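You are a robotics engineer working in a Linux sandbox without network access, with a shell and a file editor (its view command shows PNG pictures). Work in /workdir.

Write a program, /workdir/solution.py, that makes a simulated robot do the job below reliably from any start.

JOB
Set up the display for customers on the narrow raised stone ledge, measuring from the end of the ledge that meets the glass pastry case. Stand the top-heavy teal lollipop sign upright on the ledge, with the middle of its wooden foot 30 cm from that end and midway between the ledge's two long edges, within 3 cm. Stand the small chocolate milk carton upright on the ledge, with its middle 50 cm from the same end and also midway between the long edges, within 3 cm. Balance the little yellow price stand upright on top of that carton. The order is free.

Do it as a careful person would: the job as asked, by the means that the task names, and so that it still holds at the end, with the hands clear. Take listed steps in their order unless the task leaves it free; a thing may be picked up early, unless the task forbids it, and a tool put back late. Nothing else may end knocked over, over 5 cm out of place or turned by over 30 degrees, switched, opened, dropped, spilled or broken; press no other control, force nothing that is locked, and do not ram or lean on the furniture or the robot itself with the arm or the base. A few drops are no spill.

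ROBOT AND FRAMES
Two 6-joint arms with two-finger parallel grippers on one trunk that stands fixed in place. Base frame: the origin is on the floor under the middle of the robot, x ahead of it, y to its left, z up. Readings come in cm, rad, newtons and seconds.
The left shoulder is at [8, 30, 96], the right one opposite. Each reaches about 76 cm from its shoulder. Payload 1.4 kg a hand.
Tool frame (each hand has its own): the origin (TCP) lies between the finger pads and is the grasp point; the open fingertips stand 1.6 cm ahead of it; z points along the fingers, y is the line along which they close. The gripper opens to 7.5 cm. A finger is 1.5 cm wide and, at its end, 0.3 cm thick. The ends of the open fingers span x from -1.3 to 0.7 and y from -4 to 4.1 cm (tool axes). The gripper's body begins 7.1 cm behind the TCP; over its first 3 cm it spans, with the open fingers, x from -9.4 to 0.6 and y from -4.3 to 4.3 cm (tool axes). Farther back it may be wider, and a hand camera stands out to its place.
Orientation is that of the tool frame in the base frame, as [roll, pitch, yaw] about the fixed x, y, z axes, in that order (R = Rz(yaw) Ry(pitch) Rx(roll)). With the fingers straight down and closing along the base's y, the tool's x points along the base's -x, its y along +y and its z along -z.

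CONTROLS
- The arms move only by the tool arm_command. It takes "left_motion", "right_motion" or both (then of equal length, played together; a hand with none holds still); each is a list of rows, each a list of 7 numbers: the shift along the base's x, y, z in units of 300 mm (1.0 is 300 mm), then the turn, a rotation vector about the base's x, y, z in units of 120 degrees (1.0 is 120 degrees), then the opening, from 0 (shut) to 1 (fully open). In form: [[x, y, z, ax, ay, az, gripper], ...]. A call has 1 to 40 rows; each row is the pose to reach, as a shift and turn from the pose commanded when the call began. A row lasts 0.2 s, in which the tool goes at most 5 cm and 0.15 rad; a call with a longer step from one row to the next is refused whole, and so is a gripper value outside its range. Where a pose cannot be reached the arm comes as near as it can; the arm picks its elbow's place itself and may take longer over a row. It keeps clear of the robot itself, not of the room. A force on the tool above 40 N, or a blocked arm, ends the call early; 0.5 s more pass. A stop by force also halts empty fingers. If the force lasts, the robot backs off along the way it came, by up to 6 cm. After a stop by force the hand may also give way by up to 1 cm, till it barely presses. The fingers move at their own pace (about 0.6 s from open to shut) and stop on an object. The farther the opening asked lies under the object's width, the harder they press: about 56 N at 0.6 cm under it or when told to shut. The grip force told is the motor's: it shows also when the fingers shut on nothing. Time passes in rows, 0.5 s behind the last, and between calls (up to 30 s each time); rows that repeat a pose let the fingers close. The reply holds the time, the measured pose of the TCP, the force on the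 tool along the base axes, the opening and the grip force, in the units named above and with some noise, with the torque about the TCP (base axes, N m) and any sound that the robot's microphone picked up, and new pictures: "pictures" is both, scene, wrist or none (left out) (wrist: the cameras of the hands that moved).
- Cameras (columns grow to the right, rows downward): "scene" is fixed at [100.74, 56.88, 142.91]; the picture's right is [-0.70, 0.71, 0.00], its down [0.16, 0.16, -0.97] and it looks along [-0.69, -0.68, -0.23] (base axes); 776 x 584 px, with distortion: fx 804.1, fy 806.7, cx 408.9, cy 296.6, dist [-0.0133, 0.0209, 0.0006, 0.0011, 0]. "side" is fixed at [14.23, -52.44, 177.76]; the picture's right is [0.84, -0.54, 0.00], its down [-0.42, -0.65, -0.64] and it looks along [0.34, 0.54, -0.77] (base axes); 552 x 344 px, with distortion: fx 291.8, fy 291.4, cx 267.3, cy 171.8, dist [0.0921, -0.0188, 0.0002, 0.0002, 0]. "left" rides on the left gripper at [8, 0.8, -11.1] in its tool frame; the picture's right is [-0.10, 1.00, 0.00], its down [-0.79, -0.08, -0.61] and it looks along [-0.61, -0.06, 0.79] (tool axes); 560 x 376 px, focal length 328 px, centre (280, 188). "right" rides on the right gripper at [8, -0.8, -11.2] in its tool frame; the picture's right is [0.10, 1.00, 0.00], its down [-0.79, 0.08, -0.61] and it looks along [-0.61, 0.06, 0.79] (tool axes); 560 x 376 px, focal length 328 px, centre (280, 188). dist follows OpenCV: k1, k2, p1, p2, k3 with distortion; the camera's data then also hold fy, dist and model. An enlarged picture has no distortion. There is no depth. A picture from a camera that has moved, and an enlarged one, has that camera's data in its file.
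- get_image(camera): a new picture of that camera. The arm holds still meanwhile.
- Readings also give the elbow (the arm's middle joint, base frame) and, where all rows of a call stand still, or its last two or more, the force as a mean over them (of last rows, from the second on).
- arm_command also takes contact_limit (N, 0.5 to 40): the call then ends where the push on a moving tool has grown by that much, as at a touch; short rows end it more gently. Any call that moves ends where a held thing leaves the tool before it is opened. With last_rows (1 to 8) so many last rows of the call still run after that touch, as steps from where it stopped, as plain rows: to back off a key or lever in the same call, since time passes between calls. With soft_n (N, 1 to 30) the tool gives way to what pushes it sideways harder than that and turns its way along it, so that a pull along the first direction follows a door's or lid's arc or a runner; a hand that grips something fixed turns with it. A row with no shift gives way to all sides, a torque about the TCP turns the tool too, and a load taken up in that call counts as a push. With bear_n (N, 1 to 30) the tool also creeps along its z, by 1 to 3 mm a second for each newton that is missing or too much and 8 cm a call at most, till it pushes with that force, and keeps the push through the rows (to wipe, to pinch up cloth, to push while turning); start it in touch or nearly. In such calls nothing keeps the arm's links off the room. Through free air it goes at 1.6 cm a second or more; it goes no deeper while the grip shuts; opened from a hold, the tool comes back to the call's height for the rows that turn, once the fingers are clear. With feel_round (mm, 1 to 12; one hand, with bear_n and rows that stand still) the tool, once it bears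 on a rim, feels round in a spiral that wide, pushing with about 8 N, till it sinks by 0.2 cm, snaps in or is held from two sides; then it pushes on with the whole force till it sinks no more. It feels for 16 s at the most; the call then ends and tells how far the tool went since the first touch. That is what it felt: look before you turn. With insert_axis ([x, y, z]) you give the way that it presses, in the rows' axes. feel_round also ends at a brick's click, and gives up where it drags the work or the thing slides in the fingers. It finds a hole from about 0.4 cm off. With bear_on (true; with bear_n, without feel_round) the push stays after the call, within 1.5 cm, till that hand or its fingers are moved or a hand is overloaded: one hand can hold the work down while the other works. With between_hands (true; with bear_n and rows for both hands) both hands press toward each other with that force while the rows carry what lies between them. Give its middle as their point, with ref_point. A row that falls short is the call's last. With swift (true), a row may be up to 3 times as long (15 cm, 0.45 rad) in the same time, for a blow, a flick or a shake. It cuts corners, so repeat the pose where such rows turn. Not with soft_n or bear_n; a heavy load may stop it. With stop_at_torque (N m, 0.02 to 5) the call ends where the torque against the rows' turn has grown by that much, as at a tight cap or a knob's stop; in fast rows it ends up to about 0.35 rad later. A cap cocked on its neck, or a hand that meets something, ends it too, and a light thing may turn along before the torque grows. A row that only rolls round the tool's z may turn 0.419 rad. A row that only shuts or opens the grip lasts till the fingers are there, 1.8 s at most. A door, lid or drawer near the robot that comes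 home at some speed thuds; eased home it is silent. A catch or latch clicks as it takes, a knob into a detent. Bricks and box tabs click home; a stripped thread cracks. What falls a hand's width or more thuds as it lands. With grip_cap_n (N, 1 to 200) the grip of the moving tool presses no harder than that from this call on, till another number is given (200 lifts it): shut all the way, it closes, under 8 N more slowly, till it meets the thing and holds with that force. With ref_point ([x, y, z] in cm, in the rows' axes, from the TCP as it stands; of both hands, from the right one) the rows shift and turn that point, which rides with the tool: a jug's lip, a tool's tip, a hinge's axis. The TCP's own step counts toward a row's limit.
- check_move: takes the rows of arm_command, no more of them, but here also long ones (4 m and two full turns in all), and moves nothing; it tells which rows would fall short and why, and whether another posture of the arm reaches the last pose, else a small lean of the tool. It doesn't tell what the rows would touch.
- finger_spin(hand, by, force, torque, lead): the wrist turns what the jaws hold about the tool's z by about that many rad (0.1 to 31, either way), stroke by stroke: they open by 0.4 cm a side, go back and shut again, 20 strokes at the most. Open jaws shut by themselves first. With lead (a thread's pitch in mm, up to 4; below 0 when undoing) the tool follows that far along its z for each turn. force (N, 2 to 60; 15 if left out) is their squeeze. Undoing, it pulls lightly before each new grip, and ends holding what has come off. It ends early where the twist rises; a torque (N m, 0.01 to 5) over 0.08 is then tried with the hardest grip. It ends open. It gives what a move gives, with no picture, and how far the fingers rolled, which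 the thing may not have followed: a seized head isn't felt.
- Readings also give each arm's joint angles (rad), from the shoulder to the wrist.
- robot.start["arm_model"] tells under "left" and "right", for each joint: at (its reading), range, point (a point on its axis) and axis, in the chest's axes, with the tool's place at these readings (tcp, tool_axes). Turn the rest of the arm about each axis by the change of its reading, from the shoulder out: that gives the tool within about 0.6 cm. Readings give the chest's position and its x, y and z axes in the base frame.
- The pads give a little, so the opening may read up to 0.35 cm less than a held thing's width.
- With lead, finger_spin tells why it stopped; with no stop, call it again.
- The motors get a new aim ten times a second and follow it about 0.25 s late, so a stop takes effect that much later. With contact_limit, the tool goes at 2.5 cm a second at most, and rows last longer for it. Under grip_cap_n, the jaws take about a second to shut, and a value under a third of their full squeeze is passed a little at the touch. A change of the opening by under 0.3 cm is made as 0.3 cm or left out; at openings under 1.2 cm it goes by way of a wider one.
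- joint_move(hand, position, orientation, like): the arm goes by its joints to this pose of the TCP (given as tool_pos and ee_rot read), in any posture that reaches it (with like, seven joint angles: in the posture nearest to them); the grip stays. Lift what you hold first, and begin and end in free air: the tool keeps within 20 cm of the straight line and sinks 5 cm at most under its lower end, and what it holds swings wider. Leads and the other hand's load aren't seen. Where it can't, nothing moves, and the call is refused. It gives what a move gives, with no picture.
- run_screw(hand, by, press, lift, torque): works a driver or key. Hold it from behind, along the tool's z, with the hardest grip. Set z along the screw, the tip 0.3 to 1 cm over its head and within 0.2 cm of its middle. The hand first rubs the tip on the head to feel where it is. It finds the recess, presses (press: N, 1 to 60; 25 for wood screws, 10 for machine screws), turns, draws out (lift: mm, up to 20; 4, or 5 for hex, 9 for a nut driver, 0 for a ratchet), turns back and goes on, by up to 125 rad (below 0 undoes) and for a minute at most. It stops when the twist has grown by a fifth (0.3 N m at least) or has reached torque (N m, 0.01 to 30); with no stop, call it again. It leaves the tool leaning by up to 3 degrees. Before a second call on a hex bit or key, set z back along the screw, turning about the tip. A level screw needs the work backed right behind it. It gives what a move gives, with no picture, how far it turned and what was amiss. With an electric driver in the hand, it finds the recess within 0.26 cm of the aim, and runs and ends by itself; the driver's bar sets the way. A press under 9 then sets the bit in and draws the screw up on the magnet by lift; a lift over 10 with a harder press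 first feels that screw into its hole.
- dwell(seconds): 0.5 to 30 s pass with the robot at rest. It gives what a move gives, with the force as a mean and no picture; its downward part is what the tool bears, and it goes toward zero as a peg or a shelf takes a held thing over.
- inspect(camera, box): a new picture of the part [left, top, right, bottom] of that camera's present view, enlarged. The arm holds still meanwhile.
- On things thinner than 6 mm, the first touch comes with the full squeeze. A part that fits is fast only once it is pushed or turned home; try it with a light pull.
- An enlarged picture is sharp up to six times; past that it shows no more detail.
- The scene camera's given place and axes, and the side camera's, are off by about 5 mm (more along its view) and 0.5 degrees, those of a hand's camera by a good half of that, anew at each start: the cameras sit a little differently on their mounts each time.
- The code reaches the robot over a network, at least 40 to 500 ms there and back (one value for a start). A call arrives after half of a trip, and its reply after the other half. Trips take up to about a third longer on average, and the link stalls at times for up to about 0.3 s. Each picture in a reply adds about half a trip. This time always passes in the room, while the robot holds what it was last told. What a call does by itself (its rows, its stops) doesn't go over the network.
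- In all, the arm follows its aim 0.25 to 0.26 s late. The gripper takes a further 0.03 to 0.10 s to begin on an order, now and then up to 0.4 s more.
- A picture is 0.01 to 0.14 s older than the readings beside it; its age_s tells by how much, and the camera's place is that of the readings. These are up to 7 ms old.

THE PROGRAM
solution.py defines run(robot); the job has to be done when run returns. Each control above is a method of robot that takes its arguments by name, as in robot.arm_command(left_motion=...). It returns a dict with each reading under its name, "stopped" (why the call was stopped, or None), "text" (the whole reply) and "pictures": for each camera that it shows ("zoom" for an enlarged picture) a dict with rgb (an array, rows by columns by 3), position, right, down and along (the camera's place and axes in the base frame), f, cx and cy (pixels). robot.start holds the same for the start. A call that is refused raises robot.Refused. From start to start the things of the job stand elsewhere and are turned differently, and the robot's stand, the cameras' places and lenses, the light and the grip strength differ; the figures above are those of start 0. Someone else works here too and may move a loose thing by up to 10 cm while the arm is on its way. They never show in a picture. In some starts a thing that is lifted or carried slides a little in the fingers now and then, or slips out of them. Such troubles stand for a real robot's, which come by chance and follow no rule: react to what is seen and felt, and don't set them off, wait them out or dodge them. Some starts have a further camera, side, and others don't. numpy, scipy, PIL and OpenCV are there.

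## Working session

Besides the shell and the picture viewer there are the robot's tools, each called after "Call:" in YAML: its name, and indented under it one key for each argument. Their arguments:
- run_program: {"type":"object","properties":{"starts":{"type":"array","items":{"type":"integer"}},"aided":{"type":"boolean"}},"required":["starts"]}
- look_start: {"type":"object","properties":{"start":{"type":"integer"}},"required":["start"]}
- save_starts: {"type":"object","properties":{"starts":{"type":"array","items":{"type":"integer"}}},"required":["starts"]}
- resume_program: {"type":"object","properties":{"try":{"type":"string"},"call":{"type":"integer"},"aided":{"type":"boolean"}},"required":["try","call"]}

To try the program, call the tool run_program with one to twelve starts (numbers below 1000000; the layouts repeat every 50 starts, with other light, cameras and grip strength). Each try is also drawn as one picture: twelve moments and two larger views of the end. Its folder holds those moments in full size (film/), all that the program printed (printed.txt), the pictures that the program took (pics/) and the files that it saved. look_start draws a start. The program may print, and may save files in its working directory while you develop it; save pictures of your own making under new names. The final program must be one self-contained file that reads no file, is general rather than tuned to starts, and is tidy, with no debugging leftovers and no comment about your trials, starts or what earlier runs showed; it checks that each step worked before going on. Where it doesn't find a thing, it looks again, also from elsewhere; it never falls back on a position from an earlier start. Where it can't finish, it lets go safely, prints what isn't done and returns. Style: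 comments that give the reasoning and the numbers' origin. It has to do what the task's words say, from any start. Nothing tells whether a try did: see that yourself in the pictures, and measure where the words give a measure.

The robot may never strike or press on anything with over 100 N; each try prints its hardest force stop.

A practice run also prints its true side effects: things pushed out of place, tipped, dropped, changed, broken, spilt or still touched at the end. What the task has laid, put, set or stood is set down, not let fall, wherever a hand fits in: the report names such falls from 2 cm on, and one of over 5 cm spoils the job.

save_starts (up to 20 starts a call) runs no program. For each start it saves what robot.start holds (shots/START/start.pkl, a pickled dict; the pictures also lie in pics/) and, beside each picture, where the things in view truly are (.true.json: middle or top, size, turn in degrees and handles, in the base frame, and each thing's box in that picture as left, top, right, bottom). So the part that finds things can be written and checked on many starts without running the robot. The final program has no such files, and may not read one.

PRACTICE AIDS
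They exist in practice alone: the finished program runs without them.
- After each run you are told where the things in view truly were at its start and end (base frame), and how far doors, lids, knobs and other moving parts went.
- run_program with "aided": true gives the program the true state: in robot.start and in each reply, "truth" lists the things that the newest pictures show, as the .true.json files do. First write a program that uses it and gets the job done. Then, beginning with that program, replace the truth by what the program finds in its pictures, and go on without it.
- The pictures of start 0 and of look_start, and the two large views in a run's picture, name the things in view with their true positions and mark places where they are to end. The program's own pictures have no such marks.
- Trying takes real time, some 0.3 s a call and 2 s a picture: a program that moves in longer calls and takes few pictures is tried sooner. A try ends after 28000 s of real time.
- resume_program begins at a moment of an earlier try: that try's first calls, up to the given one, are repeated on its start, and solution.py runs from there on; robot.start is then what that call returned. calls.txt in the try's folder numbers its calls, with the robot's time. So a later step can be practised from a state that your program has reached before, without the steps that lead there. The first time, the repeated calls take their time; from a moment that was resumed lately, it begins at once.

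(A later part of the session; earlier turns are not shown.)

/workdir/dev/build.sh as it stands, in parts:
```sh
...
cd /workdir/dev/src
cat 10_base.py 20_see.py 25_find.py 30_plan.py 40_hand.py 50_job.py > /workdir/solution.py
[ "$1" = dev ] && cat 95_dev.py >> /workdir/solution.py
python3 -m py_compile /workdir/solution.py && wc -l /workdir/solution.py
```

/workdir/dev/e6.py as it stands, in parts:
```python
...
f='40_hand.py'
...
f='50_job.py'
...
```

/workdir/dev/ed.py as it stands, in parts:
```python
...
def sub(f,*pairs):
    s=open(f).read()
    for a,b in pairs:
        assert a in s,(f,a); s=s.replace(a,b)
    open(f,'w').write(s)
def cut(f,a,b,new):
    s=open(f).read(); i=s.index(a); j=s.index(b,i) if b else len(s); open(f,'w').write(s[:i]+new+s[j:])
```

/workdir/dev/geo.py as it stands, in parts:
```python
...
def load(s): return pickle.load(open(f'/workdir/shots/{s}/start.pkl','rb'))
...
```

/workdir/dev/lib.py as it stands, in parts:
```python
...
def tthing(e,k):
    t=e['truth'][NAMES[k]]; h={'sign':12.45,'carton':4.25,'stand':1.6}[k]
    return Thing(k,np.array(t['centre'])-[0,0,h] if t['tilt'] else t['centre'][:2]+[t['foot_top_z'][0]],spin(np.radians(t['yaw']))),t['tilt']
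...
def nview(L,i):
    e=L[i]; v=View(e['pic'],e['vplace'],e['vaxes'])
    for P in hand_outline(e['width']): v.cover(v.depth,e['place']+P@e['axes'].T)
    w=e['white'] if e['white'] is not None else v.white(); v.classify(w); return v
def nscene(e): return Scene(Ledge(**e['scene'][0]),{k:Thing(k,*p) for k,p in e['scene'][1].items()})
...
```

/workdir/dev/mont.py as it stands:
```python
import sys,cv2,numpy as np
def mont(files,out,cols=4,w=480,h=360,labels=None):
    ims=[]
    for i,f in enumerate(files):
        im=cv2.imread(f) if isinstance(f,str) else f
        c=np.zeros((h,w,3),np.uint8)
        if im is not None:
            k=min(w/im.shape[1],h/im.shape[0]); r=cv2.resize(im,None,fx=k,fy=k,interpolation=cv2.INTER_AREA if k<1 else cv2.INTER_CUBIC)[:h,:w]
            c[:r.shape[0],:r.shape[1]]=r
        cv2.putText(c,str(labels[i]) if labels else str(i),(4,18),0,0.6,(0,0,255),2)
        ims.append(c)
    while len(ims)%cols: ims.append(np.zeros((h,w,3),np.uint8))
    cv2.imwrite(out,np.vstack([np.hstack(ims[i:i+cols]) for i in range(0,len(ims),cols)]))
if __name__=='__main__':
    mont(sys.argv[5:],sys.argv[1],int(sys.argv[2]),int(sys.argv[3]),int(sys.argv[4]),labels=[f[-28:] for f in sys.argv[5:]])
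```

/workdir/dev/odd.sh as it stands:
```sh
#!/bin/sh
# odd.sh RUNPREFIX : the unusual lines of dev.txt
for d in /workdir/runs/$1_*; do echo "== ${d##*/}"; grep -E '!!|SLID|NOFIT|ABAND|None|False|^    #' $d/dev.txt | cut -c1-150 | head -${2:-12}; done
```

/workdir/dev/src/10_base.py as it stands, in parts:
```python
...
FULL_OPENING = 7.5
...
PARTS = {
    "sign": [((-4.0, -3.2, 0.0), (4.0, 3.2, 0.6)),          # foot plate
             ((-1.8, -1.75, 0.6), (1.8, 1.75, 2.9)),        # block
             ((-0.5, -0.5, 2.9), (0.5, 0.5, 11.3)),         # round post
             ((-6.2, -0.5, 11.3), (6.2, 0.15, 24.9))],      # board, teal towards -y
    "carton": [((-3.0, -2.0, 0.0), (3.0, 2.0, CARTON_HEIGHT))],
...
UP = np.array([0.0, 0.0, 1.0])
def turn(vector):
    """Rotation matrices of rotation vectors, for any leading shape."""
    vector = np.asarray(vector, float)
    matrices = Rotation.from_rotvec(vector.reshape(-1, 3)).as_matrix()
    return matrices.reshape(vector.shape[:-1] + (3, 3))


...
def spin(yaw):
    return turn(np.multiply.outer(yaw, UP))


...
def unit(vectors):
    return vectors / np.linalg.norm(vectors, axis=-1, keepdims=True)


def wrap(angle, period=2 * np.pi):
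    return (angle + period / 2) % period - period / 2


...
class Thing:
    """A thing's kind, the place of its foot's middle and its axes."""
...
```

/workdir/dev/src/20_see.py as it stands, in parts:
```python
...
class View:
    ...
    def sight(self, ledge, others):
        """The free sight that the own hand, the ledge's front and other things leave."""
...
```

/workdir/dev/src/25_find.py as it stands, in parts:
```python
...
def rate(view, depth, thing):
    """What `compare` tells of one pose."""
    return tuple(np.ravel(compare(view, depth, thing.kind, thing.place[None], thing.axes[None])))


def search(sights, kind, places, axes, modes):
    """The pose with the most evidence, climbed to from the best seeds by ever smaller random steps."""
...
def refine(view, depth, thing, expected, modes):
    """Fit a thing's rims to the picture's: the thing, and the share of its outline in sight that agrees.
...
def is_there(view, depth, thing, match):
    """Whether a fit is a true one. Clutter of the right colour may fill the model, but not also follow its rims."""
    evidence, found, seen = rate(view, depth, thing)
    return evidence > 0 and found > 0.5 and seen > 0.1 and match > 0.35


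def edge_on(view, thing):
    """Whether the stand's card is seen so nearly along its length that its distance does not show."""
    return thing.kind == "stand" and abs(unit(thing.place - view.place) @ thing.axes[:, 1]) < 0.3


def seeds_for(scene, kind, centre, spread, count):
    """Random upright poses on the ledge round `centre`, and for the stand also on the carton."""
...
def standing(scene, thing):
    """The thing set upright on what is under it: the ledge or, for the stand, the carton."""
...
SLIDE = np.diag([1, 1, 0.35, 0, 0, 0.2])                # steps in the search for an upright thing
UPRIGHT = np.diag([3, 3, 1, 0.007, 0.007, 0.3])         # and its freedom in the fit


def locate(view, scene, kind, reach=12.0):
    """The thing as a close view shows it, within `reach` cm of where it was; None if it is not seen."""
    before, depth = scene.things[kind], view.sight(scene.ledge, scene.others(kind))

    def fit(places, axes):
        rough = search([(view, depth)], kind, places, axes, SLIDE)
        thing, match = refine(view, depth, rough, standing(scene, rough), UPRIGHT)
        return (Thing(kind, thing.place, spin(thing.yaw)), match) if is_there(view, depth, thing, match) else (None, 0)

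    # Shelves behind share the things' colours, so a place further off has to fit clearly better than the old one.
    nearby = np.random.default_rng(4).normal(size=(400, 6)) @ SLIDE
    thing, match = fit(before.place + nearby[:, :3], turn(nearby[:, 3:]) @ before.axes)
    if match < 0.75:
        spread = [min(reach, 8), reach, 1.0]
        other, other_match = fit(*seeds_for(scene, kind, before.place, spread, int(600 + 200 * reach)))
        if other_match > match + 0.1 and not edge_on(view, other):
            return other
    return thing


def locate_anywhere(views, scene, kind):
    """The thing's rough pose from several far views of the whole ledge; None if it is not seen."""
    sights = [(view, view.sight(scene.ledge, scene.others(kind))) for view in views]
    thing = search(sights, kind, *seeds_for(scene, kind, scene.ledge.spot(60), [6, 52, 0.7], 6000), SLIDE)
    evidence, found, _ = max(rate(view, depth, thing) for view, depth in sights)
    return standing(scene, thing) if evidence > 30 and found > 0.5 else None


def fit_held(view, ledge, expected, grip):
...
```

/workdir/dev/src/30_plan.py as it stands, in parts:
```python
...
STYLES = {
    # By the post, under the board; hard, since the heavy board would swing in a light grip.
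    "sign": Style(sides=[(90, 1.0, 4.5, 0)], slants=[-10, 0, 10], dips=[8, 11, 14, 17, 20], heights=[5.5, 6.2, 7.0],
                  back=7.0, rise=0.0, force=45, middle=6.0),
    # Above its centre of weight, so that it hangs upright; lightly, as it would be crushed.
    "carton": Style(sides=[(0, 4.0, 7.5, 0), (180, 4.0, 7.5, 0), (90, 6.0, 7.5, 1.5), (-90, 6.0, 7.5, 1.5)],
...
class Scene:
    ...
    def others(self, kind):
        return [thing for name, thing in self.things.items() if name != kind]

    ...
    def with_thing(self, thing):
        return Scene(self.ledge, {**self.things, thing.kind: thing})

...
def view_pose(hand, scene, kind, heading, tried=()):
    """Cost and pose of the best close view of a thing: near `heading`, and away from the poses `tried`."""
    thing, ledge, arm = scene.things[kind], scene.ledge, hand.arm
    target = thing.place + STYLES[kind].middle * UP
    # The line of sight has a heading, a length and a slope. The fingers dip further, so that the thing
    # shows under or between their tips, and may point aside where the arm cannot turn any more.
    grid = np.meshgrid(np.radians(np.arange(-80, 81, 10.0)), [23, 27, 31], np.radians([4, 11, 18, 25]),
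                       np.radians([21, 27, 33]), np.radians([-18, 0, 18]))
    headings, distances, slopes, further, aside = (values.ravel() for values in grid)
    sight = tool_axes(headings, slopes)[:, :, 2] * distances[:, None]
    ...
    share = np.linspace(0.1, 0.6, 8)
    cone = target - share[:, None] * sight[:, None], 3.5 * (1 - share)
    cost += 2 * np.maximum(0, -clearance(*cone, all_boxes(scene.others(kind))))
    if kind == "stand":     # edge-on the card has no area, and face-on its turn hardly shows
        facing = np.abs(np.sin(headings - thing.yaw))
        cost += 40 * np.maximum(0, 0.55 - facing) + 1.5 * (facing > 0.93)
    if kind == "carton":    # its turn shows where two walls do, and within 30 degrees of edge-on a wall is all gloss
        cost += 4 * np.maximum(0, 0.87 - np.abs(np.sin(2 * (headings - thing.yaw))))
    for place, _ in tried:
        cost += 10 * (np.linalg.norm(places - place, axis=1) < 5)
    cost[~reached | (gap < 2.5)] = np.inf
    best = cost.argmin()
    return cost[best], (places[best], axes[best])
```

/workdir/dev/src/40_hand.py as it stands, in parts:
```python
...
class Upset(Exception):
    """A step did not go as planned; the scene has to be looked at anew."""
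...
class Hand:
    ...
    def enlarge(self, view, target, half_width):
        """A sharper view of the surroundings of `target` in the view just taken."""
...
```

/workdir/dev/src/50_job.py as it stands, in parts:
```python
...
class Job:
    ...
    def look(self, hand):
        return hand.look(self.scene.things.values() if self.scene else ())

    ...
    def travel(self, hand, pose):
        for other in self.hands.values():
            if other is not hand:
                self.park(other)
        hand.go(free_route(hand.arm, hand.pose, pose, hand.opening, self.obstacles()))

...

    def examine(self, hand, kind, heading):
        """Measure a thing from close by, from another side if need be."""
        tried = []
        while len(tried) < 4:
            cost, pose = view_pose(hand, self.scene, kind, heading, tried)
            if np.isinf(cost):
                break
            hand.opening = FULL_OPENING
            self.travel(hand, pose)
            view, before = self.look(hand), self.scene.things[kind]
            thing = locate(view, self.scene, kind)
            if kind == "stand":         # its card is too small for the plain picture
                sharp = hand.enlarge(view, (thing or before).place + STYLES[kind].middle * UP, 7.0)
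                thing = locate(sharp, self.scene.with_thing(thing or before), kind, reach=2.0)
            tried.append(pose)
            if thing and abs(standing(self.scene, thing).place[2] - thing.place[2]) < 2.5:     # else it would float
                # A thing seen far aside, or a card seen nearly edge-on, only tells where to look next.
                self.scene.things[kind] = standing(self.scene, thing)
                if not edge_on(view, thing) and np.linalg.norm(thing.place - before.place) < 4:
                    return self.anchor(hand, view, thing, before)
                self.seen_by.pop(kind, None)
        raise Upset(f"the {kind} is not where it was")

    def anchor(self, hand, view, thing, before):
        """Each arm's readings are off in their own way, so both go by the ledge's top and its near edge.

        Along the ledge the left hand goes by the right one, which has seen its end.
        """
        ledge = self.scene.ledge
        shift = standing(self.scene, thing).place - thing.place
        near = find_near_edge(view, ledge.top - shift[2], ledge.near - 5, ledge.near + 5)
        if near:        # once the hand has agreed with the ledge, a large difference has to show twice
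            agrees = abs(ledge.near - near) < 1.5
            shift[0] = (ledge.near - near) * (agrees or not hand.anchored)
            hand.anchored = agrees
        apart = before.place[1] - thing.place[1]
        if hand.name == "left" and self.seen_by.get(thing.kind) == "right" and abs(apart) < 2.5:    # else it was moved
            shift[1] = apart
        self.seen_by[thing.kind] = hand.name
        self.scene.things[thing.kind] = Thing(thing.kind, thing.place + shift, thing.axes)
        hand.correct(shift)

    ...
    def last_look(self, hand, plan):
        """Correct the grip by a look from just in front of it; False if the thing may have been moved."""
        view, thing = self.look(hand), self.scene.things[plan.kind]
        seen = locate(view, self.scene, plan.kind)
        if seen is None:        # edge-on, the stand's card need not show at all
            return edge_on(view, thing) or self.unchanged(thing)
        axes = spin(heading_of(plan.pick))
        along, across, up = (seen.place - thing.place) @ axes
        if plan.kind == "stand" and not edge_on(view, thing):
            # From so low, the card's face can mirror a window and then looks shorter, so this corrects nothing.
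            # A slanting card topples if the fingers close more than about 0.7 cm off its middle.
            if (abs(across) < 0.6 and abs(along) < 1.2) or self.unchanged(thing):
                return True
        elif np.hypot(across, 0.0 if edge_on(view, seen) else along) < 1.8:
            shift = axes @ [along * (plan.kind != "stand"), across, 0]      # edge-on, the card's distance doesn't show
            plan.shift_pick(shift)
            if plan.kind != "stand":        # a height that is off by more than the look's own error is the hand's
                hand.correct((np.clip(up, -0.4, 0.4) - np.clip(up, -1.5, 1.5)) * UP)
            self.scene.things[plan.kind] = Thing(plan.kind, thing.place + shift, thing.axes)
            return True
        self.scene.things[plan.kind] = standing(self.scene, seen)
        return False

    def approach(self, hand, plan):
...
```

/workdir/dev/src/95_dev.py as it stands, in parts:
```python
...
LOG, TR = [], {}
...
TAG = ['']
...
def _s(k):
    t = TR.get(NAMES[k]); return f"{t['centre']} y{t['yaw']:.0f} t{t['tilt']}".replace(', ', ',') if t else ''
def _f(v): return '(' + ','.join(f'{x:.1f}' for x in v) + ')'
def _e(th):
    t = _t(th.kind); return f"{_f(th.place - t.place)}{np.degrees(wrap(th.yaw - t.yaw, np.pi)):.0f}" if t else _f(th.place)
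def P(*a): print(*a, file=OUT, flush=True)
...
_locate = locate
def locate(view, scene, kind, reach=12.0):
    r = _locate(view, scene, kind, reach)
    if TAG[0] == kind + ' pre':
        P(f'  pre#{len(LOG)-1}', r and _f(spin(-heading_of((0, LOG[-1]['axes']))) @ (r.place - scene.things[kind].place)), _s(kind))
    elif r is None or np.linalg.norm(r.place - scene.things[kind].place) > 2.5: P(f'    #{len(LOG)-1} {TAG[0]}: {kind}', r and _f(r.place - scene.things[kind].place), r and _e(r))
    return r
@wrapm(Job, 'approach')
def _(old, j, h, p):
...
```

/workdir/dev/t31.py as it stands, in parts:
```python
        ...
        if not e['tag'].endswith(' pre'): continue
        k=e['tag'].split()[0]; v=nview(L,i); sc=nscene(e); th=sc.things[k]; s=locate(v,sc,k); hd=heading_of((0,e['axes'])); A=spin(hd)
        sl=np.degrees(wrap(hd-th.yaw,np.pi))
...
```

```bash
cd /workdir/dev; ./odd.sh 027; grep -h -A1 -E "^stand.*op7.5" ../runs/027_*/dev.txt | grep -v '^--' | cut -c1-110; grep -h " down" ../runs/027_*/dev.txt | cut -c1-90 | awk '{print}' | head -50
```

```text
== 027_start255
    #5 stand look: stand None None
    #6 stand look: stand None None
    #7 stand look: stand None None
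  held#13 w0.94 [52.2,-23.5,117.1] y-95 t2 (0.8,-0.2,0.7)5 SLID (-0.2,-0.4,-2.8) tilt 2 fit (0.8,-0.1,0.7)2 t6 
    #20 stand look: stand None None
    #21 stand look: stand None None
    #22 stand look: stand None None
    #23 stand look: stand None None
    #24 stand look: stand None None
    #25 stand look: stand None None
    #41 stand look: stand None None
    #42 stand look: stand None None
== 027_start257
    !! carton held left hand out of reach, approached as far as the arm can: row 1 (row 1: the arm can't take that pose from this posture; short by 0.
== 027_start262
== 027_start264
== 027_start265
    #7 sign look: sign (2.2,1.3,-0.2) (2.5,0.7,-0.2)0
  APPROACH ABANDONED
  APPROACH ABANDONED
== 027_start300
  held#10 w0.92 [50.2,-18.5,117.2] y-89 t1 (-0.0,-0.5,0.2)-1 SLID (0.3,-0.2,-1.7) tilt 0 fit (-0.0,-0.5,0.2)1 t1 
    #18 stand look: stand None None
  APPROACH ABANDONED
  !!REVIEW None stand r c3.2
    #25 stand look: stand None None
  APPROACH ABANDONED
  !!REVIEW None stand r c3.0
== 027_start305
    #36 stand look: stand (-2.9,-1.1,0.4) (-1.6,-0.9,0.6)6
== 027_start312
  held#32 w4.0 [56.9,-2.5,108.8] y171 t0 (1.0,-0.2,0.2)1 SLID (0.1,0.1,-3.4) tilt 2 fit (1.0,-0.2,0.2)0 t1 
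  pre#38 None [56.1,-14.3,106.1] y-160 t0
    #44 stand look: stand (-2.1,-1.8,0.3) (-1.9,-1.8,0.5)6
== 027_start350
== 027_start400
    #14 stand look: stand None None
  APPROACH ABANDONED
    #18 stand look: stand (-1.9,-1.6,0.6) (-0.8,-0.4,0.6)1
  APPROACH ABANDONED
    #22 stand look: stand None None
  APPROACH ABANDONED
    #26 stand look: stand (-2.2,-2.9,0.8) (-1.0,-1.1,0.8)2
  !!REVIEW None stand r c3.2
    #29 stand look: stand None None
    #30 stand look: stand (-2.7,2.1,0.7) (-1.5,1.6,0.7)-1
stand l c6.2 w0.2 op7.5 az-26>-10 dip20 up11.0 t260
  pre#45 (0.6,-0.2,0.2) [53.4,7.5,106.1] y104 t0
stand* l c5.4 w0.2 op7.5 az-29>-20 dip20 up2.5 t106
  pre#16 (0.2,0.1,0.3) [53.9,10.0,106.1] y-69 t0
stand* r c4.9 w0.2 op7.5 az-18>-20 dip14 up2.5 t110
  pre#16 (0.4,-0.2,0.0) [52.3,1.2,106.1] y-59 t0
stand* l c5.9 w0.2 op7.5 az-35>-40 dip14 up2.5 t166
  pre#20 (0.1,1.3,0.2) [51.1,0.5,106.1] y92 t0
stand* l c6.6 w0.2 op7.5 az-37>-40 dip20 up2.5 t203
  pre#27 (-0.9,1.7,0.1) [51.1,0.5,106.1] y92 t0
stand* l c5.9 w0.2 op7.5 az-37>-40 dip14 up2.5 t236
  pre#34 (-1.1,1.7,-0.2) [51.1,0.5,106.1] y92 t0
stand l c5.9 w0.2 op7.5 az-25>-20 dip14 up11.0 t223
  pre#30 (0.9,-0.3,0.1) [53.4,7.5,106.1] y104 t0
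stand* r c7.2 w0.2 op7.5 az32>20 dip14 up2.5 t138
  pre#16 (0.3,-0.3,0.4) [51.1,0.5,106.1] y92 t0
stand* l c5.9 w0.2 op7.5 az-31>-30 dip14 up2.5 t111
  pre#16 (1.3,0.3,-0.8) [51.1,0.5,106.1] y92 t0
stand* r c6.1 w0.2 op7.5 az43>0 dip14 up2.5 t129
  pre#20 (1.4,-1.0,-0.0) [51.1,0.5,106.1] y92 t0
stand* l c5.9 w0.2 op7.5 az-38>-40 dip14 up2.5 t180
  pre#24 (-0.4,1.6,0.0) [51.1,0.5,106.1] y92 t0
stand* l c5.5 w0.2 op7.5 az-49>-40 dip14 up2.5 t218
  pre#31 (-0.1,0.2,-1.3) [51.1,0.5,106.1] y92 t0
  down 1.79 1.63 1.36 0.85 0.82 0.74 0.76 True 0.94
  down 1.49 1.06 0.67 0.44 0.24 -0.08 -0.26 -0.19 -0.19 True 0.94
  down 1.72 1.22 0.72 0.58 0.57 0.56 True 6.0
  down 1.81 0.99 0.56 0.54 0.57 0.54 True 5.98
  down 1.0 0.67 0.31 -0.07 -0.37 -0.4 -0.4 -0.42 True 0.16
  down 1.33 1.05 0.72 0.49 0.29 0.25 0.26 0.27 True 0.91
  down 1.47 1.03 0.67 0.37 0.39 0.4 0.33 True 0.17
  down 1.23 1.04 1.01 0.96 0.99 True 4.01
  down 1.39 1.14 0.72 0.41 0.05 -0.38 -0.47 -0.45 -0.45 True 0.14
  down 1.43 1.18 0.89 0.69 0.16 0.0 0.01 0.01 True 0.94
  down 1.5 1.32 1.0 0.74 0.62 0.31 0.07 -0.21 -0.33 -0.62 -0.96 -1.16 -1.14 -1.12 -1.11 Tr
  down 0.9 0.83 0.82 0.81 0.8 True 3.99
  down 0.91 0.44 0.43 0.39 0.37 True 0.17
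  down 1.53 1.12 0.9 0.67 0.34 0.18 0.18 0.2 True 0.91
  down 1.63 1.42 1.09 0.89 0.62 0.44 0.1 -0.2 -0.2 -0.2 -0.19 True 0.17
  down 1.31 0.97 0.38 -0.13 -0.16 -0.19 -0.19 True 4.03
  down 1.38 0.87 0.44 0.1 -0.2 -0.19 -0.2 -0.2 True 0.17
  down 1.85 1.8 1.39 1.06 0.72 0.53 0.33 -0.09 -0.36 -0.42 -0.4 -0.4 True 0.86
  down 1.87 1.66 1.32 1.04 0.58 0.39 0.34 0.37 0.37 True 0.16
  down 1.56 0.78 0.71 0.73 0.73 True 4.0
  down 1.72 0.96 0.64 0.3 0.13 0.08 0.1 0.11 True 0.11
  down 1.81 1.59 1.35 0.94 0.66 0.39 0.17 0.23 0.23 True 0.92
  down 1.69 1.49 1.09 0.72 0.54 0.13 -0.15 -0.31 -0.3 -0.29 True 0.95
  down 1.29 1.03 0.6 0.42 0.3 0.31 0.3 True 0.17
  down 0.87 0.81 0.78 0.95 True 4.01
  down 1.58 1.0 0.71 0.34 0.19 0.17 0.15 True 0.14
  down 1.32 0.97 0.7 0.47 0.07 -0.23 -0.28 -0.32 -0.31 True 0.87
  down 1.16 0.65 0.26 0.22 0.2 0.21 True 6.0
  down 1.48 0.68 0.24 0.19 0.18 0.17 True 6.0
  down 1.56 0.9 0.29 0.04 0.0 -0.08 -0.07 True 0.09
  down 1.52 1.3 1.01 0.61 0.3 0.19 0.17 0.18 True 0.95
  down 1.31 1.22 0.76 0.59 0.32 0.12 0.14 0.14 True 0.15
  down 1.21 0.79 0.52 0.48 0.45 0.83 True 4.0
  down 1.18 0.57 0.32 0.29 0.29 0.27 True 0.1
  down 1.54 1.23 0.94 0.51 0.18 -0.15 -0.4 -0.38 -0.4 -0.39 True 0.92
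  down 1.78 1.43 1.12 0.78 0.45 0.08 0.07 0.1 0.07 True 0.1
  down 1.29 0.48 0.28 0.27 0.22 0.19 True 3.99
  down 1.71 1.17 0.76 0.43 0.19 -0.14 -0.16 -0.14 -0.13 True 0.17
  down 1.46 1.12 0.77 0.53 0.15 -0.05 -0.13 -0.12 -0.11 True 0.94
  down 1.54 1.33 1.04 0.71 0.3 0.34 0.3 0.3 True 0.1
  down 0.92 0.37 0.3 0.29 0.25 True 3.99
  down 1.62 1.35 1.02 0.62 0.27 0.09 0.12 0.1 True 0.17
```

```bash
cd /workdir/dev; cat t18.py; sed -n 8,45p ../runs/027_start400/dev.txt | cut -c1-120; python3 t18.py "[('027_start400',14),('027_start400',15),('027_start400',19),('027_start400',20),('027_start400',24),('027_start400',27),('027_start400',30),('027_start400',31),('027_start255',6),('027_start255',21),('027_start300',19),('027_start300',20)]"
```

```text
from lib import *
# locate / fit_held on logged pictures: [(run,i)], fit (magenta), truth (green)
ims=[];lab=[];cm=[]
for run,i in eval(sys.argv[1]):
    run=run if '_' in run else '015_start'+run
    L=LL(run); e=L[i]; v=nview(L,i); k=e['tag'].split()[0]; S=nscene(e); b=S.things[k]; T=tthing(e,k)[0]; T.place[2]=e['truth'][NAMES[k]]['centre'][2]-{'sign':12.45,'carton':4.25,'stand':1.6}[k]
    d=v.sight(S.ledge,S.others(k))
    if 'held' in e['tag']:
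        j=max(j for j in range(i) if L[j]['tag']==k+' pre'); A=L[j]['axes']; h=L[j]['place'][2]-b.place[2]-{'sign':0,'carton':3}[k]
        g=(e['place'],e['axes']); b=b.carried((b.place+h*UP,A),g); r=fit_held(v,S.ledge,b,g); d[:]=FAR
    else: r=locate(v,S,k,2.0 if 'zoom' in e['tag'] else 12.0)
    def info(t): th,m=refine(v,d,t,t,UPRIGHT); return f'{(th.place-T.place).round(1)} {np.degrees(wrap(th.yaw-T.yaw,np.pi)):.0f} {np.ravel(compare(v,d,k,th.place[None],th.axes[None]))} m{m:.2f}'
    print(run[-3:],i,e['tag'],'found',r and info(r),'| truth',info(T),'| before',(b.place-T.place).round(1))
    im=draw(v,r); v2=v.rgb; v.rgb=im; im=draw(v,T,(0,255,0)); v.rgb=v2
    if len(sys.argv)>2: ims.append(crop(v,im,T,7)); cm.append(crop(v,cmap(v),T,7))
    else: ims.append(upr(im)); cm.append(upr(cmap(v)))
    lab.append(f'{run[-3:]} {i}')
n=len(ims); w=min(560,1880//min(n,4))
if len(sys.argv)>2: mont(ims+cm,'m1.png',n,300,300,lab+['']*n)
else: mont(ims+cm*(n<=4),'m1.png',min(4,n),w,w*376//560,lab+['']*n)
  grip 0.94 45.7 True
  held#10 w0.94 [50.2,-18.0,119.8] y-90 t1 (-0.0,-0.4,-0.2)-0  fit (0.2,-0.4,0.3)-0 t1 
  held#11 w0.94 [51.7,-29.1,119.9] y-90 t2 (0.0,0.1,-0.2)-1  fit (0.3,0.1,0.3)1 t2 
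  down 1.46 1.12 0.77 0.53 0.15 -0.05 -0.13 -0.12 -0.11 True 0.94
  look#12-12 si r (0.7,-0.4,0.0)0 off (1.1,0.0,-0.5)  [51.8,-28.9,116.9] y-90 t0
  look#13-13 si l (0.8,-0.4,0.0)1 off (0.9,-0.8,-0.7)  [51.8,-28.9,116.9] y-90 t0
    #14 stand look: stand None None
  look#14-15 st l (-0.2,1.6,0.0)7 off (1.5,-0.8,-1.0)  [51.1,0.5,106.1] y92 t0
stand* l c5.9 w0.2 op7.5 az-31>-30 dip14 up2.5 t111
  pre#16 (1.3,0.3,-0.8) [51.1,0.5,106.1] y92 t0
  APPROACH ABANDONED
  look#17-17 si r (0.8,-0.2,0.0)-0 off (1.0,0.0,-0.2)  [51.8,-28.9,116.9] y-90 t0
    #18 stand look: stand (-1.9,-1.6,0.6) (-0.8,-0.4,0.6)1
  look#18-19 st r (-0.1,-0.4,0.0)1 off (1.8,0.0,-0.8)  [51.1,0.5,106.1] y92 t0
stand* r c6.1 w0.2 op7.5 az43>0 dip14 up2.5 t129
  pre#20 (1.4,-1.0,-0.0) [51.1,0.5,106.1] y92 t0
  APPROACH ABANDONED
  look#21-21 si l (0.7,-0.2,0.0)1 off (1.0,-0.9,-0.6)  [51.8,-28.9,116.9] y-90 t0
    #22 stand look: stand None None
  look#22-23 st l (0.5,0.4,0.0)-0 off (0.8,-0.9,-0.1)  [51.1,0.5,106.1] y92 t0
stand* l c5.9 w0.2 op7.5 az-38>-40 dip14 up2.5 t180
  pre#24 (-0.4,1.6,0.0) [51.1,0.5,106.1] y92 t0
  APPROACH ABANDONED
  look#25-25 si r (0.8,-0.3,0.0)-0 off (1.1,0.0,-0.2)  [51.8,-28.9,116.9] y-90 t0
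    #26 stand look: stand (-2.2,-2.9,0.8) (-1.0,-1.1,0.8)2
  look#26-27 st r (1.2,-0.5,0.0)1 off (1.2,0.0,-0.4)  [51.1,0.5,106.1] y92 t0
  !!REVIEW None stand r c3.2
  look#28-28 si l (0.7,-0.3,0.0)1 off (1.1,-0.9,-0.6)  [51.8,-28.9,116.9] y-90 t0
    #29 stand look: stand None None
    #30 stand look: stand (-2.7,2.1,0.7) (-1.5,1.6,0.7)-1
  look#29-30 st l (-0.7,-0.5,0.0)-1 off (1.9,-3.0,-1.3)  [51.1,0.5,106.1] y92 t0
stand* l c5.5 w0.2 op7.5 az-49>-40 dip14 up2.5 t218
  pre#31 (-0.1,0.2,-1.3) [51.1,0.5,106.1] y92 t0
  grip 0.1 27.2 True
  held#32 w0.1 [51.1,-0.8,108.3] y131 t1 (-0.3,0.2,0.1)0   
  held#33 w0.1 [52.4,-19.0,109.7] y139 t2 (-0.6,0.1,0.2)1   
  down 1.54 1.33 1.04 0.71 0.3 0.34 0.3 0.3 True 0.1
  look#34-35 st r (1.0,0.3,0.0)-0 off (1.2,0.0,-0.4)  [52.7,-19.6,106.1] y140 t0
400 14 stand look found None | truth [-1.5  1.8  0.7] 1 [-471.12    0.43    1.  ] m0.46 | before [1.1 0.5 0. ]
400 15 stand look zoom found [-0.8  1.7  0.4] 7 [179.91   0.53   1.  ] m0.43 | truth [-1.5  1.2  0.7] -0 [-777.39    0.37    1.  ] m0.39 | before [1.1 0.5 0. ]
400 19 stand look zoom found [-1.  -0.4  0.6] -0 [4224.76    0.98    0.94] m0.78 | truth [ 0.8 -0.1  0.4] 0 [3943.15    0.99    1.  ] m0.85 | before [1.  1.2 0. ]
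400 20 stand pre found [ 1.6 -0.2 -0. ] 0 [4578.6     0.98    1.  ] m0.82 | truth [ 1.6 -0.2 -0. ] 0 [4693.61    0.99    1.  ] m0.80 | before [-0.1 -0.4  0. ]
400 24 stand pre found [1.6 1.5 0.1] 36 [1931.65    0.96    1.  ] m0.46 | truth [ 1.3 -0.2  0.1] -1 [460.62   0.55   1.  ] m0.64 | before [0.5 0.4 0. ]
400 27 stand look zoom found [ 1.1 -0.5  0.2] 1 [3281.27    0.98    0.87] m1.00 | truth [1.1 0.1 0.2] 1 [3192.33    0.9     1.  ] m0.70 | before [1.2 1.8 0. ]
400 30 stand look zoom found [-1.6  1.6  0.7] -1 [437.8    0.55   1.  ] m0.48 | truth [ 1.  -0.  -0.1] 1 [523.8    0.57   1.  ] m0.54 | before [ 1.2 -0.5  0. ]
400 31 stand pre found [-0.4 -0.6 -1.3] 20 [1137.26    0.87    0.65] m0.80 | truth [ 0.2 -0.2 -0.4] 7 [-988.82    0.37    0.93] m0.26 | before [-0.7 -0.5  0. ]
255 6 stand look zoom found None | truth [-0.5 -0.2 -0.1] 1 [-2320.24     0.03     1.  ] m0.09 | before [1.8 0.5 0. ]
255 21 stand look zoom found None | truth [-0.6 -0.2 -0.2] -1 [-2402.17     0.05     1.  ] m0.12 | before [2.2 0.3 0. ]
300 19 stand look zoom found [ 0.4  0.1 -0.6] 2 [491.66   0.59   1.  ] m0.36 | truth [ 0.6 -0.1 -0.2] 1 [142.41   0.52   1.  ] m0.62 | before [0.8 0.5 0. ]
300 20 stand pre found [0.8 1.5 0.2] 37 [2162.59    0.97    1.  ] m0.46 | truth [ 1.1 -0.5  0.1] -0 [-131.94    0.49    1.  ] m0.38 | before [0.2 0.4 0. ]
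```

View /workdir/dev/m1.png

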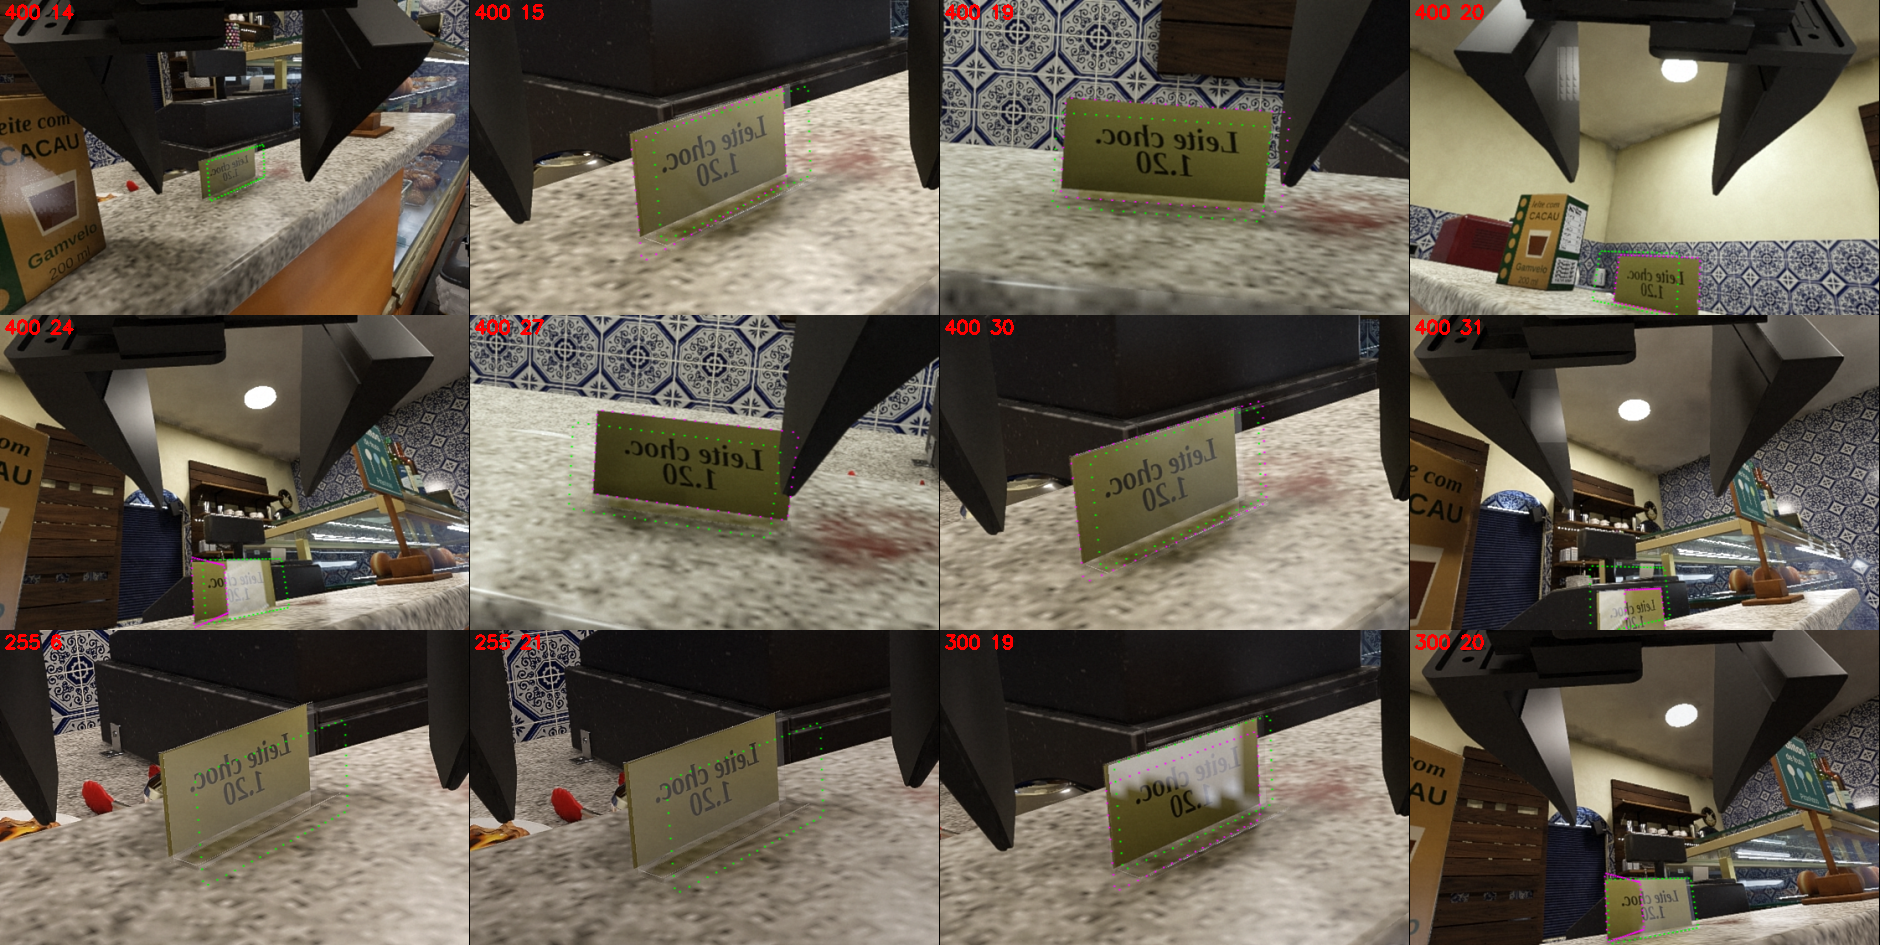

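```bash
cd /workdir/dev; cat > t32.py <<'EOF'
from lib import *
import multiprocessing as mp
def one(f):
    run=f.split('/')[-2]; L=pickle.load(open(f,'rb')); rows=[]
    for i,e in enumerate(L):
        if e['tag']!='stand look zoom': continue
        T,tilt=tthing(e,'stand')
        if tilt>10: continue
        S=nscene(e); v0=nview(L,i-1); t0=locate(v0,S,'stand'); v=nview(L,i); S1=S.with_thing(t0 or S.things['stand'])
        t=locate(v,S1,'stand',2.0); d=v.sight(S.ledge,S.others('stand'))
        facing=abs(unit((T.place-v.place)*[1,1,0])@T.axes[:,1]); back=(T.place-v.place)@T.axes[:,1]>0
        if t is None: rows.append((run,i,facing,back,None)); continue
        def rf(th): 
            r,m=refine(v,d,th,standing(S,th),UPRIGHT); return r,m,rate(v,d,r)
        cur=rf(t); ray=unit(t.place+1.6*UP-v.place)
        alts=[rf(Thing('stand',t.place+a*ray+b*UP,t.axes)) for a in (-1,0,1,2,3) for b in (0,0.3)]
        best=max(alts,key=lambda x:x[1])
        rows.append((run,i,facing,back,(cur[1],cur[2][1],cur[2][2],best[1],best[0].place-t.place,np.degrees(wrap(t.yaw-T.yaw,np.pi)),np.degrees(wrap(best[0].yaw-T.yaw,np.pi)),T.place[2]>108)))
    return rows
if __name__=='__main__':
    fs=sorted(glob.glob('/workdir/runs/01[79]_*/log.pkl')+glob.glob('/workdir/runs/02[17]_*/log.pkl'))
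    rows=sum(mp.Pool(2).map(one,fs),[]); pickle.dump(rows,open('zoom.pkl','wb'))
    for lo,hi in ((0,.5),(.5,.6),(.6,.7),(.7,.8),(.8,.9),(.9,1.1)):
        R=[r for r in rows if lo<=r[2]<hi]; ok=[r for r in R if r[4]]
        if ok: print(lo,hi,len(R),'none',len(R)-len(ok),'match pct',np.percentile([r[4][0] for r in ok],[5,25,50]),'found',np.percentile([r[4][1] for r in ok],[5,25,50]),'yaw sd',np.std([r[4][5] for r in ok]).round(1))
    for r in rows:
        if r[4] and (np.linalg.norm(r[4][4])>.45 or r[4][0]<.7 or r[4][1]<.8): print(r[0][:3],r[0][-3:],r[1],f'fac{r[2]:.2f}',int(r[3]),'m %.2f f %.2f s %.2f best %.2f'%r[4][:4],r[4][4].round(1),'%.0f %.0f'%r[4][5:7],'top'*int(r[4][7]))
EOF
time OMP_NUM_THREADS=1 python3 t32.py
```

```text
0 0.5 3 none 0 match pct [0.91 0.93 0.95] found [0.98 0.98 0.99] yaw sd 0.2
0.5 0.6 47 none 0 match pct [0.89 0.94 0.98] found [0.98 0.99 1.  ] yaw sd 0.4
0.6 0.7 132 none 3 match pct [0.69 0.93 0.96] found [0.96 1.   1.  ] yaw sd 1.5
0.7 0.8 34 none 1 match pct [0.55 0.84 0.93] found [0.55 0.99 1.  ] yaw sd 1.3
0.8 0.9 19 none 1 match pct [0.62 0.95 0.98] found [0.59 0.99 1.  ] yaw sd 0.6
0.9 1.1 12 none 0 match pct [0.85 0.96 1.  ] found [0.96 0.99 1.  ] yaw sd 0.5
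017 116 36 fac0.78 0 m 0.54 f 0.98 s 1.00 best 0.79 [ 1.8  1.2 -0.3] 6 0 top
017 116 38 fac0.69 0 m 0.61 f 0.98 s 1.00 best 0.79 [ 2.5  1.1 -0.3] 6 1 top
017 166 36 fac0.63 0 m 1.00 f 0.99 s 0.98 best 1.00 [ 2.4  1.4 -0.5] 5 0 top
017 166 38 fac0.66 0 m 0.73 f 0.98 s 1.00 best 0.78 [ 2.5  1.6 -0.4] 5 -0 top
017 167 39 fac0.69 1 m 0.93 f 0.99 s 1.00 best 0.96 [ 0.5 -0.3 -0.2] -1 0 top
019 200 37 fac0.58 0 m 0.89 f 0.76 s 1.00 best 0.89 [-0.  0. -0.] -0 -0 
019 205 6 fac0.79 0 m 0.79 f 0.55 s 1.00 best 0.79 [-0.  0.  0.] 1 1 
019 208 38 fac0.65 0 m 0.77 f 0.99 s 1.00 best 0.98 [ 2.3  2.1 -0.4] 5 0 top
019 209 39 fac0.66 0 m 0.66 f 0.99 s 1.00 best 0.96 [ 2.4  2.2 -0.5] 6 1 top
027 255 8 fac0.88 0 m 0.59 f 0.57 s 1.00 best 0.59 [-0.  0.  0.] 0 0 
027 255 44 fac0.88 0 m 0.62 f 0.59 s 1.00 best 0.62 [-0.  0.  0.] -0 -0 
027 255 49 fac0.69 0 m 0.66 f 0.97 s 1.00 best 0.80 [ 2.2  1.4 -0.3] 5 0 top
027 300 19 fac0.69 0 m 0.34 f 0.59 s 1.00 best 0.62 [ 0.5 -0.5  0.3] 3 1 
027 300 26 fac0.71 0 m 0.55 f 0.51 s 1.00 best 0.55 [-0.6  0.4  0.3] 1 1 
027 300 33 fac0.72 0 m 0.57 f 0.55 s 1.00 best 0.57 [-0.  0.  0.] 1 1 
027 305 6 fac0.77 0 m 0.86 f 0.77 s 1.00 best 0.86 [ 0. -0. -0.] 1 1 
027 305 36 fac0.68 0 m 0.62 f 0.97 s 1.00 best 0.88 [ 3.1  1.2 -0.5] 6 -0 top
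027 312 37 fac0.64 1 m 0.93 f 1.00 s 1.00 best 1.00 [ 0.6 -0.2 -0.2] -1 0 
027 312 44 fac0.67 0 m 0.73 f 0.98 s 1.00 best 0.92 [ 2.4  2.2 -0.4] 6 1 top
027 400 15 fac0.68 0 m 0.43 f 0.53 s 1.00 best 0.71 [ 1.9 -1.7 -0.5] 7 1 
027 400 19 fac1.00 0 m 0.82 f 0.96 s 0.95 best 0.85 [ 1.7  0.2 -0.2] 1 0 
027 400 23 fac0.69 0 m 0.41 f 0.57 s 1.00 best 0.54 [ 0.4 -0.3  0.4] -0 1 
027 400 30 fac0.71 0 m 0.48 f 0.55 s 1.00 best 0.57 [ 2.5 -1.6 -0.8] -1 1 
real	0m52.628s
user	1m31.825s
sys	0m2.657s
```

```bash
cd /workdir/dev; cat > /tmp/e3.py <<'EOF'
import sys; sys.path.insert(0,'/workdir/dev')
from ed import *
cut('25_find.py','def locate(view','def locate_anywhere','''def locate(view, scene, kind, reach=12.0):
    """The thing as a close view shows it, within `reach` cm of where it was, and the share of its rims that fit.

    The thing is None if it is not seen.
    """
    before, depth = scene.things[kind], view.sight(scene.ledge, scene.others(kind))

    def fit(places, axes):
        rough = search([(view, depth)], kind, places, axes, SLIDE)
        # With its mirror image under it, the stand's card looks taller, and so nearer, than it is.
        ray = unit(rough.place + PARTS[kind][-1][1][2] * UP - view.place)
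        starts = [Thing(kind, rough.place + by * ray, rough.axes) for by in (range(4) if kind == "stand" else [0])]
        thing, match = max((refine(view, depth, start, standing(scene, start), UPRIGHT) for start in starts),
                           key=lambda fit: fit[1])
        return (Thing(kind, thing.place, spin(thing.yaw)), match) if is_there(view, depth, thing, match) else (None, 0)

    # Shelves behind share the things' colours, so a place further off has to fit clearly better than the old one.
    nearby = np.random.default_rng(4).normal(size=(400, 6)) @ SLIDE
    thing, match = fit(before.place + nearby[:, :3], turn(nearby[:, 3:]) @ before.axes)
    if match < CLEAN_FIT:
        spread = [min(reach, 8), reach, 1.0]
        other, other_match = fit(*seeds_for(scene, kind, before.place, spread, int(600 + 200 * reach)))
        if other_match > match + 0.1 and not edge_on(view, other):
            return other, other_match
    return thing, match


''')
sub('25_find.py',("UPRIGHT = np.diag([3, 3, 1, 0.007, 0.007, 0.3])         # and its freedom in the fit\n",
"UPRIGHT = np.diag([3, 3, 1, 0.007, 0.007, 0.3])         # and its freedom in the fit\nCLEAN_FIT = 0.75        # a smaller share of rims means that a whole side of four is amiss\n"))
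sub('30_plan.py',('''    for place, _ in tried:
        cost += 10 * (np.linalg.norm(places - place, axis=1) < 5)
''','''    for eye in tried:       # glare and what is in the way change only with the direction
        cost += 10 * (unit(sight) @ unit(target - eye) > np.cos(np.radians(17)))
'''),('near `heading`, and away from the poses `tried`."""','near `heading`, and not from the places `tried`."""'))
cut('50_job.py','    def examine(self','    def anchor(self','''    def examine(self, hand, kind, heading):
        """Measure a thing from close by, from another side if need be."""
        tried = []
        while len(tried) < 4:
            cost, pose = view_pose(hand, self.scene, kind, heading, tried)
            if np.isinf(cost):
                break
            hand.opening = FULL_OPENING
            self.travel(hand, pose)
            view, before = self.look(hand), self.scene.things[kind]
            thing, match = locate(view, self.scene, kind)
            trust = 4.0     # a thing seen farther aside than this only tells where to look next
            if kind == "stand":         # its card is too small for the plain picture
                sharp = hand.enlarge(view, (thing or before).place + STYLES[kind].middle * UP, 7.0)
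                thing, match = locate(sharp, self.scene.with_thing(thing or before), kind, reach=2.0)
                if match < CLEAN_FIT:   # paled by glare, so another look has to bear it out
                    trust = 0.5 + 0.4 * len(tried)
            tried.append(view.place)
            if thing and abs(standing(self.scene, thing).place[2] - thing.place[2]) < 2.5:     # else it would float
                self.scene.things[kind] = standing(self.scene, thing)
                if not edge_on(view, thing) and np.linalg.norm((thing.place - before.place)[:2]) < trust:
                    return self.anchor(hand, view, thing, before)
                self.seen_by.pop(kind, None)
        raise Upset(f"the {kind} is not where it was")

''')
sub('50_job.py',
("        seen = locate(view, self.scene, plan.kind)\n","        seen, match = locate(view, self.scene, plan.kind)\n"),
("        self.scene.things[plan.kind] = standing(self.scene, seen)\n        return False\n",
 "        if match > CLEAN_FIT:\n            self.scene.things[plan.kind] = standing(self.scene, seen)\n        return False\n"))
sub('95_dev.py',("    r = _locate(view, scene, kind, reach)\n","    r, m = _locate(view, scene, kind, reach)\n"),
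("@ (r.place - scene.things[kind].place)), _s(kind))","@ (r.place - scene.things[kind].place)), f'm{m:.2f}', _s(kind))"),
("    elif r is None or np.linalg.norm(r.place - scene.things[kind].place) > 2.5: P(f'    #{len(LOG)-1} {TAG[0]}: {kind}', r and _f(r.place - scene.things[kind].place), r and _e(r))\n    return r\n",
 "    elif r is None or np.linalg.norm(r.place - scene.things[kind].place) > 2.5 or m < (.75 if reach < 3 else .5): P(f'    #{len(LOG)-1} {TAG[0]}: {kind}', r and _f(r.place - scene.things[kind].place), r and _e(r), f'm{m:.2f}')\n    return r, m\n"))
EOF
python3 /tmp/e3.py; ./build.sh dev; awk 'length>120 {print FILENAME, FNR": "length}' src/[1-5]*.py
sed -i "s/t0=locate(v0,S,'stand');/t0=locate(v0,S,'stand')[0];/; s/t=locate(v,S1,'stand',2.0);/t=locate(v,S1,'stand',2.0)[0];/" t32.py; sed -i "s/else 12.0)/else 12.0)[0]/" t18.py; sed -i "s/s=locate(v,sc,k);/s=locate(v,sc,k)[0];/" t31.py;  time OMP_NUM_THREADS=1 python3 t32.py
```

```text
1590 /workdir/solution.py
0 0.5 3 none 0 match pct [0.91 0.93 0.95] found [0.98 0.98 0.99] yaw sd 0.2
0.5 0.6 47 none 0 match pct [0.89 0.93 0.96] found [0.98 0.99 1.  ] yaw sd 0.4
0.6 0.7 132 none 4 match pct [0.86 0.93 0.96] found [0.96 1.   1.  ] yaw sd 0.6
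0.7 0.8 34 none 1 match pct [0.56 0.84 0.93] found [0.55 0.99 1.  ] yaw sd 0.8
0.8 0.9 19 none 1 match pct [0.62 0.95 0.98] found [0.59 0.99 1.  ] yaw sd 0.6
0.9 1.1 12 none 0 match pct [0.85 0.96 1.  ] found [0.96 0.99 1.  ] yaw sd 0.4
017 167 39 fac0.69 1 m 0.91 f 0.99 s 1.00 best 0.96 [ 0.5 -0.3 -0.2] -1 0 top
019 200 37 fac0.58 0 m 0.89 f 0.76 s 1.00 best 0.89 [-0.  0. -0.] -0 -0 
019 205 6 fac0.79 0 m 0.79 f 0.55 s 1.00 best 0.79 [-0.  0.  0.] 1 1 
027 255 8 fac0.88 0 m 0.59 f 0.57 s 1.00 best 0.59 [-0.  0.  0.] 0 0 
027 255 44 fac0.88 0 m 0.62 f 0.59 s 1.00 best 0.62 [-0.  0.  0.] -0 -0 
027 300 19 fac0.69 0 m 0.34 f 0.59 s 1.00 best 0.62 [ 0.5 -0.5  0.3] 3 1 
027 300 26 fac0.71 0 m 0.55 f 0.51 s 1.00 best 0.55 [-0.6  0.4  0.3] 1 1 
027 300 33 fac0.72 0 m 0.57 f 0.55 s 1.00 best 0.57 [-0.  0.  0.] 1 1 
027 305 6 fac0.77 0 m 0.86 f 0.77 s 1.00 best 0.86 [ 0. -0. -0.] 1 1 
027 400 19 fac1.00 0 m 0.82 f 0.96 s 0.95 best 0.85 [ 1.7  0.2 -0.2] 1 0 
027 400 23 fac0.69 0 m 0.54 f 0.52 s 1.00 best 0.55 [-0.  0.  0.] 1 1 
027 400 30 fac0.71 0 m 0.55 f 0.57 s 1.00 best 0.57 [ 0. -0. -0.] 1 1 
real	0m57.395s
user	1m40.191s
sys	0m2.510s
```

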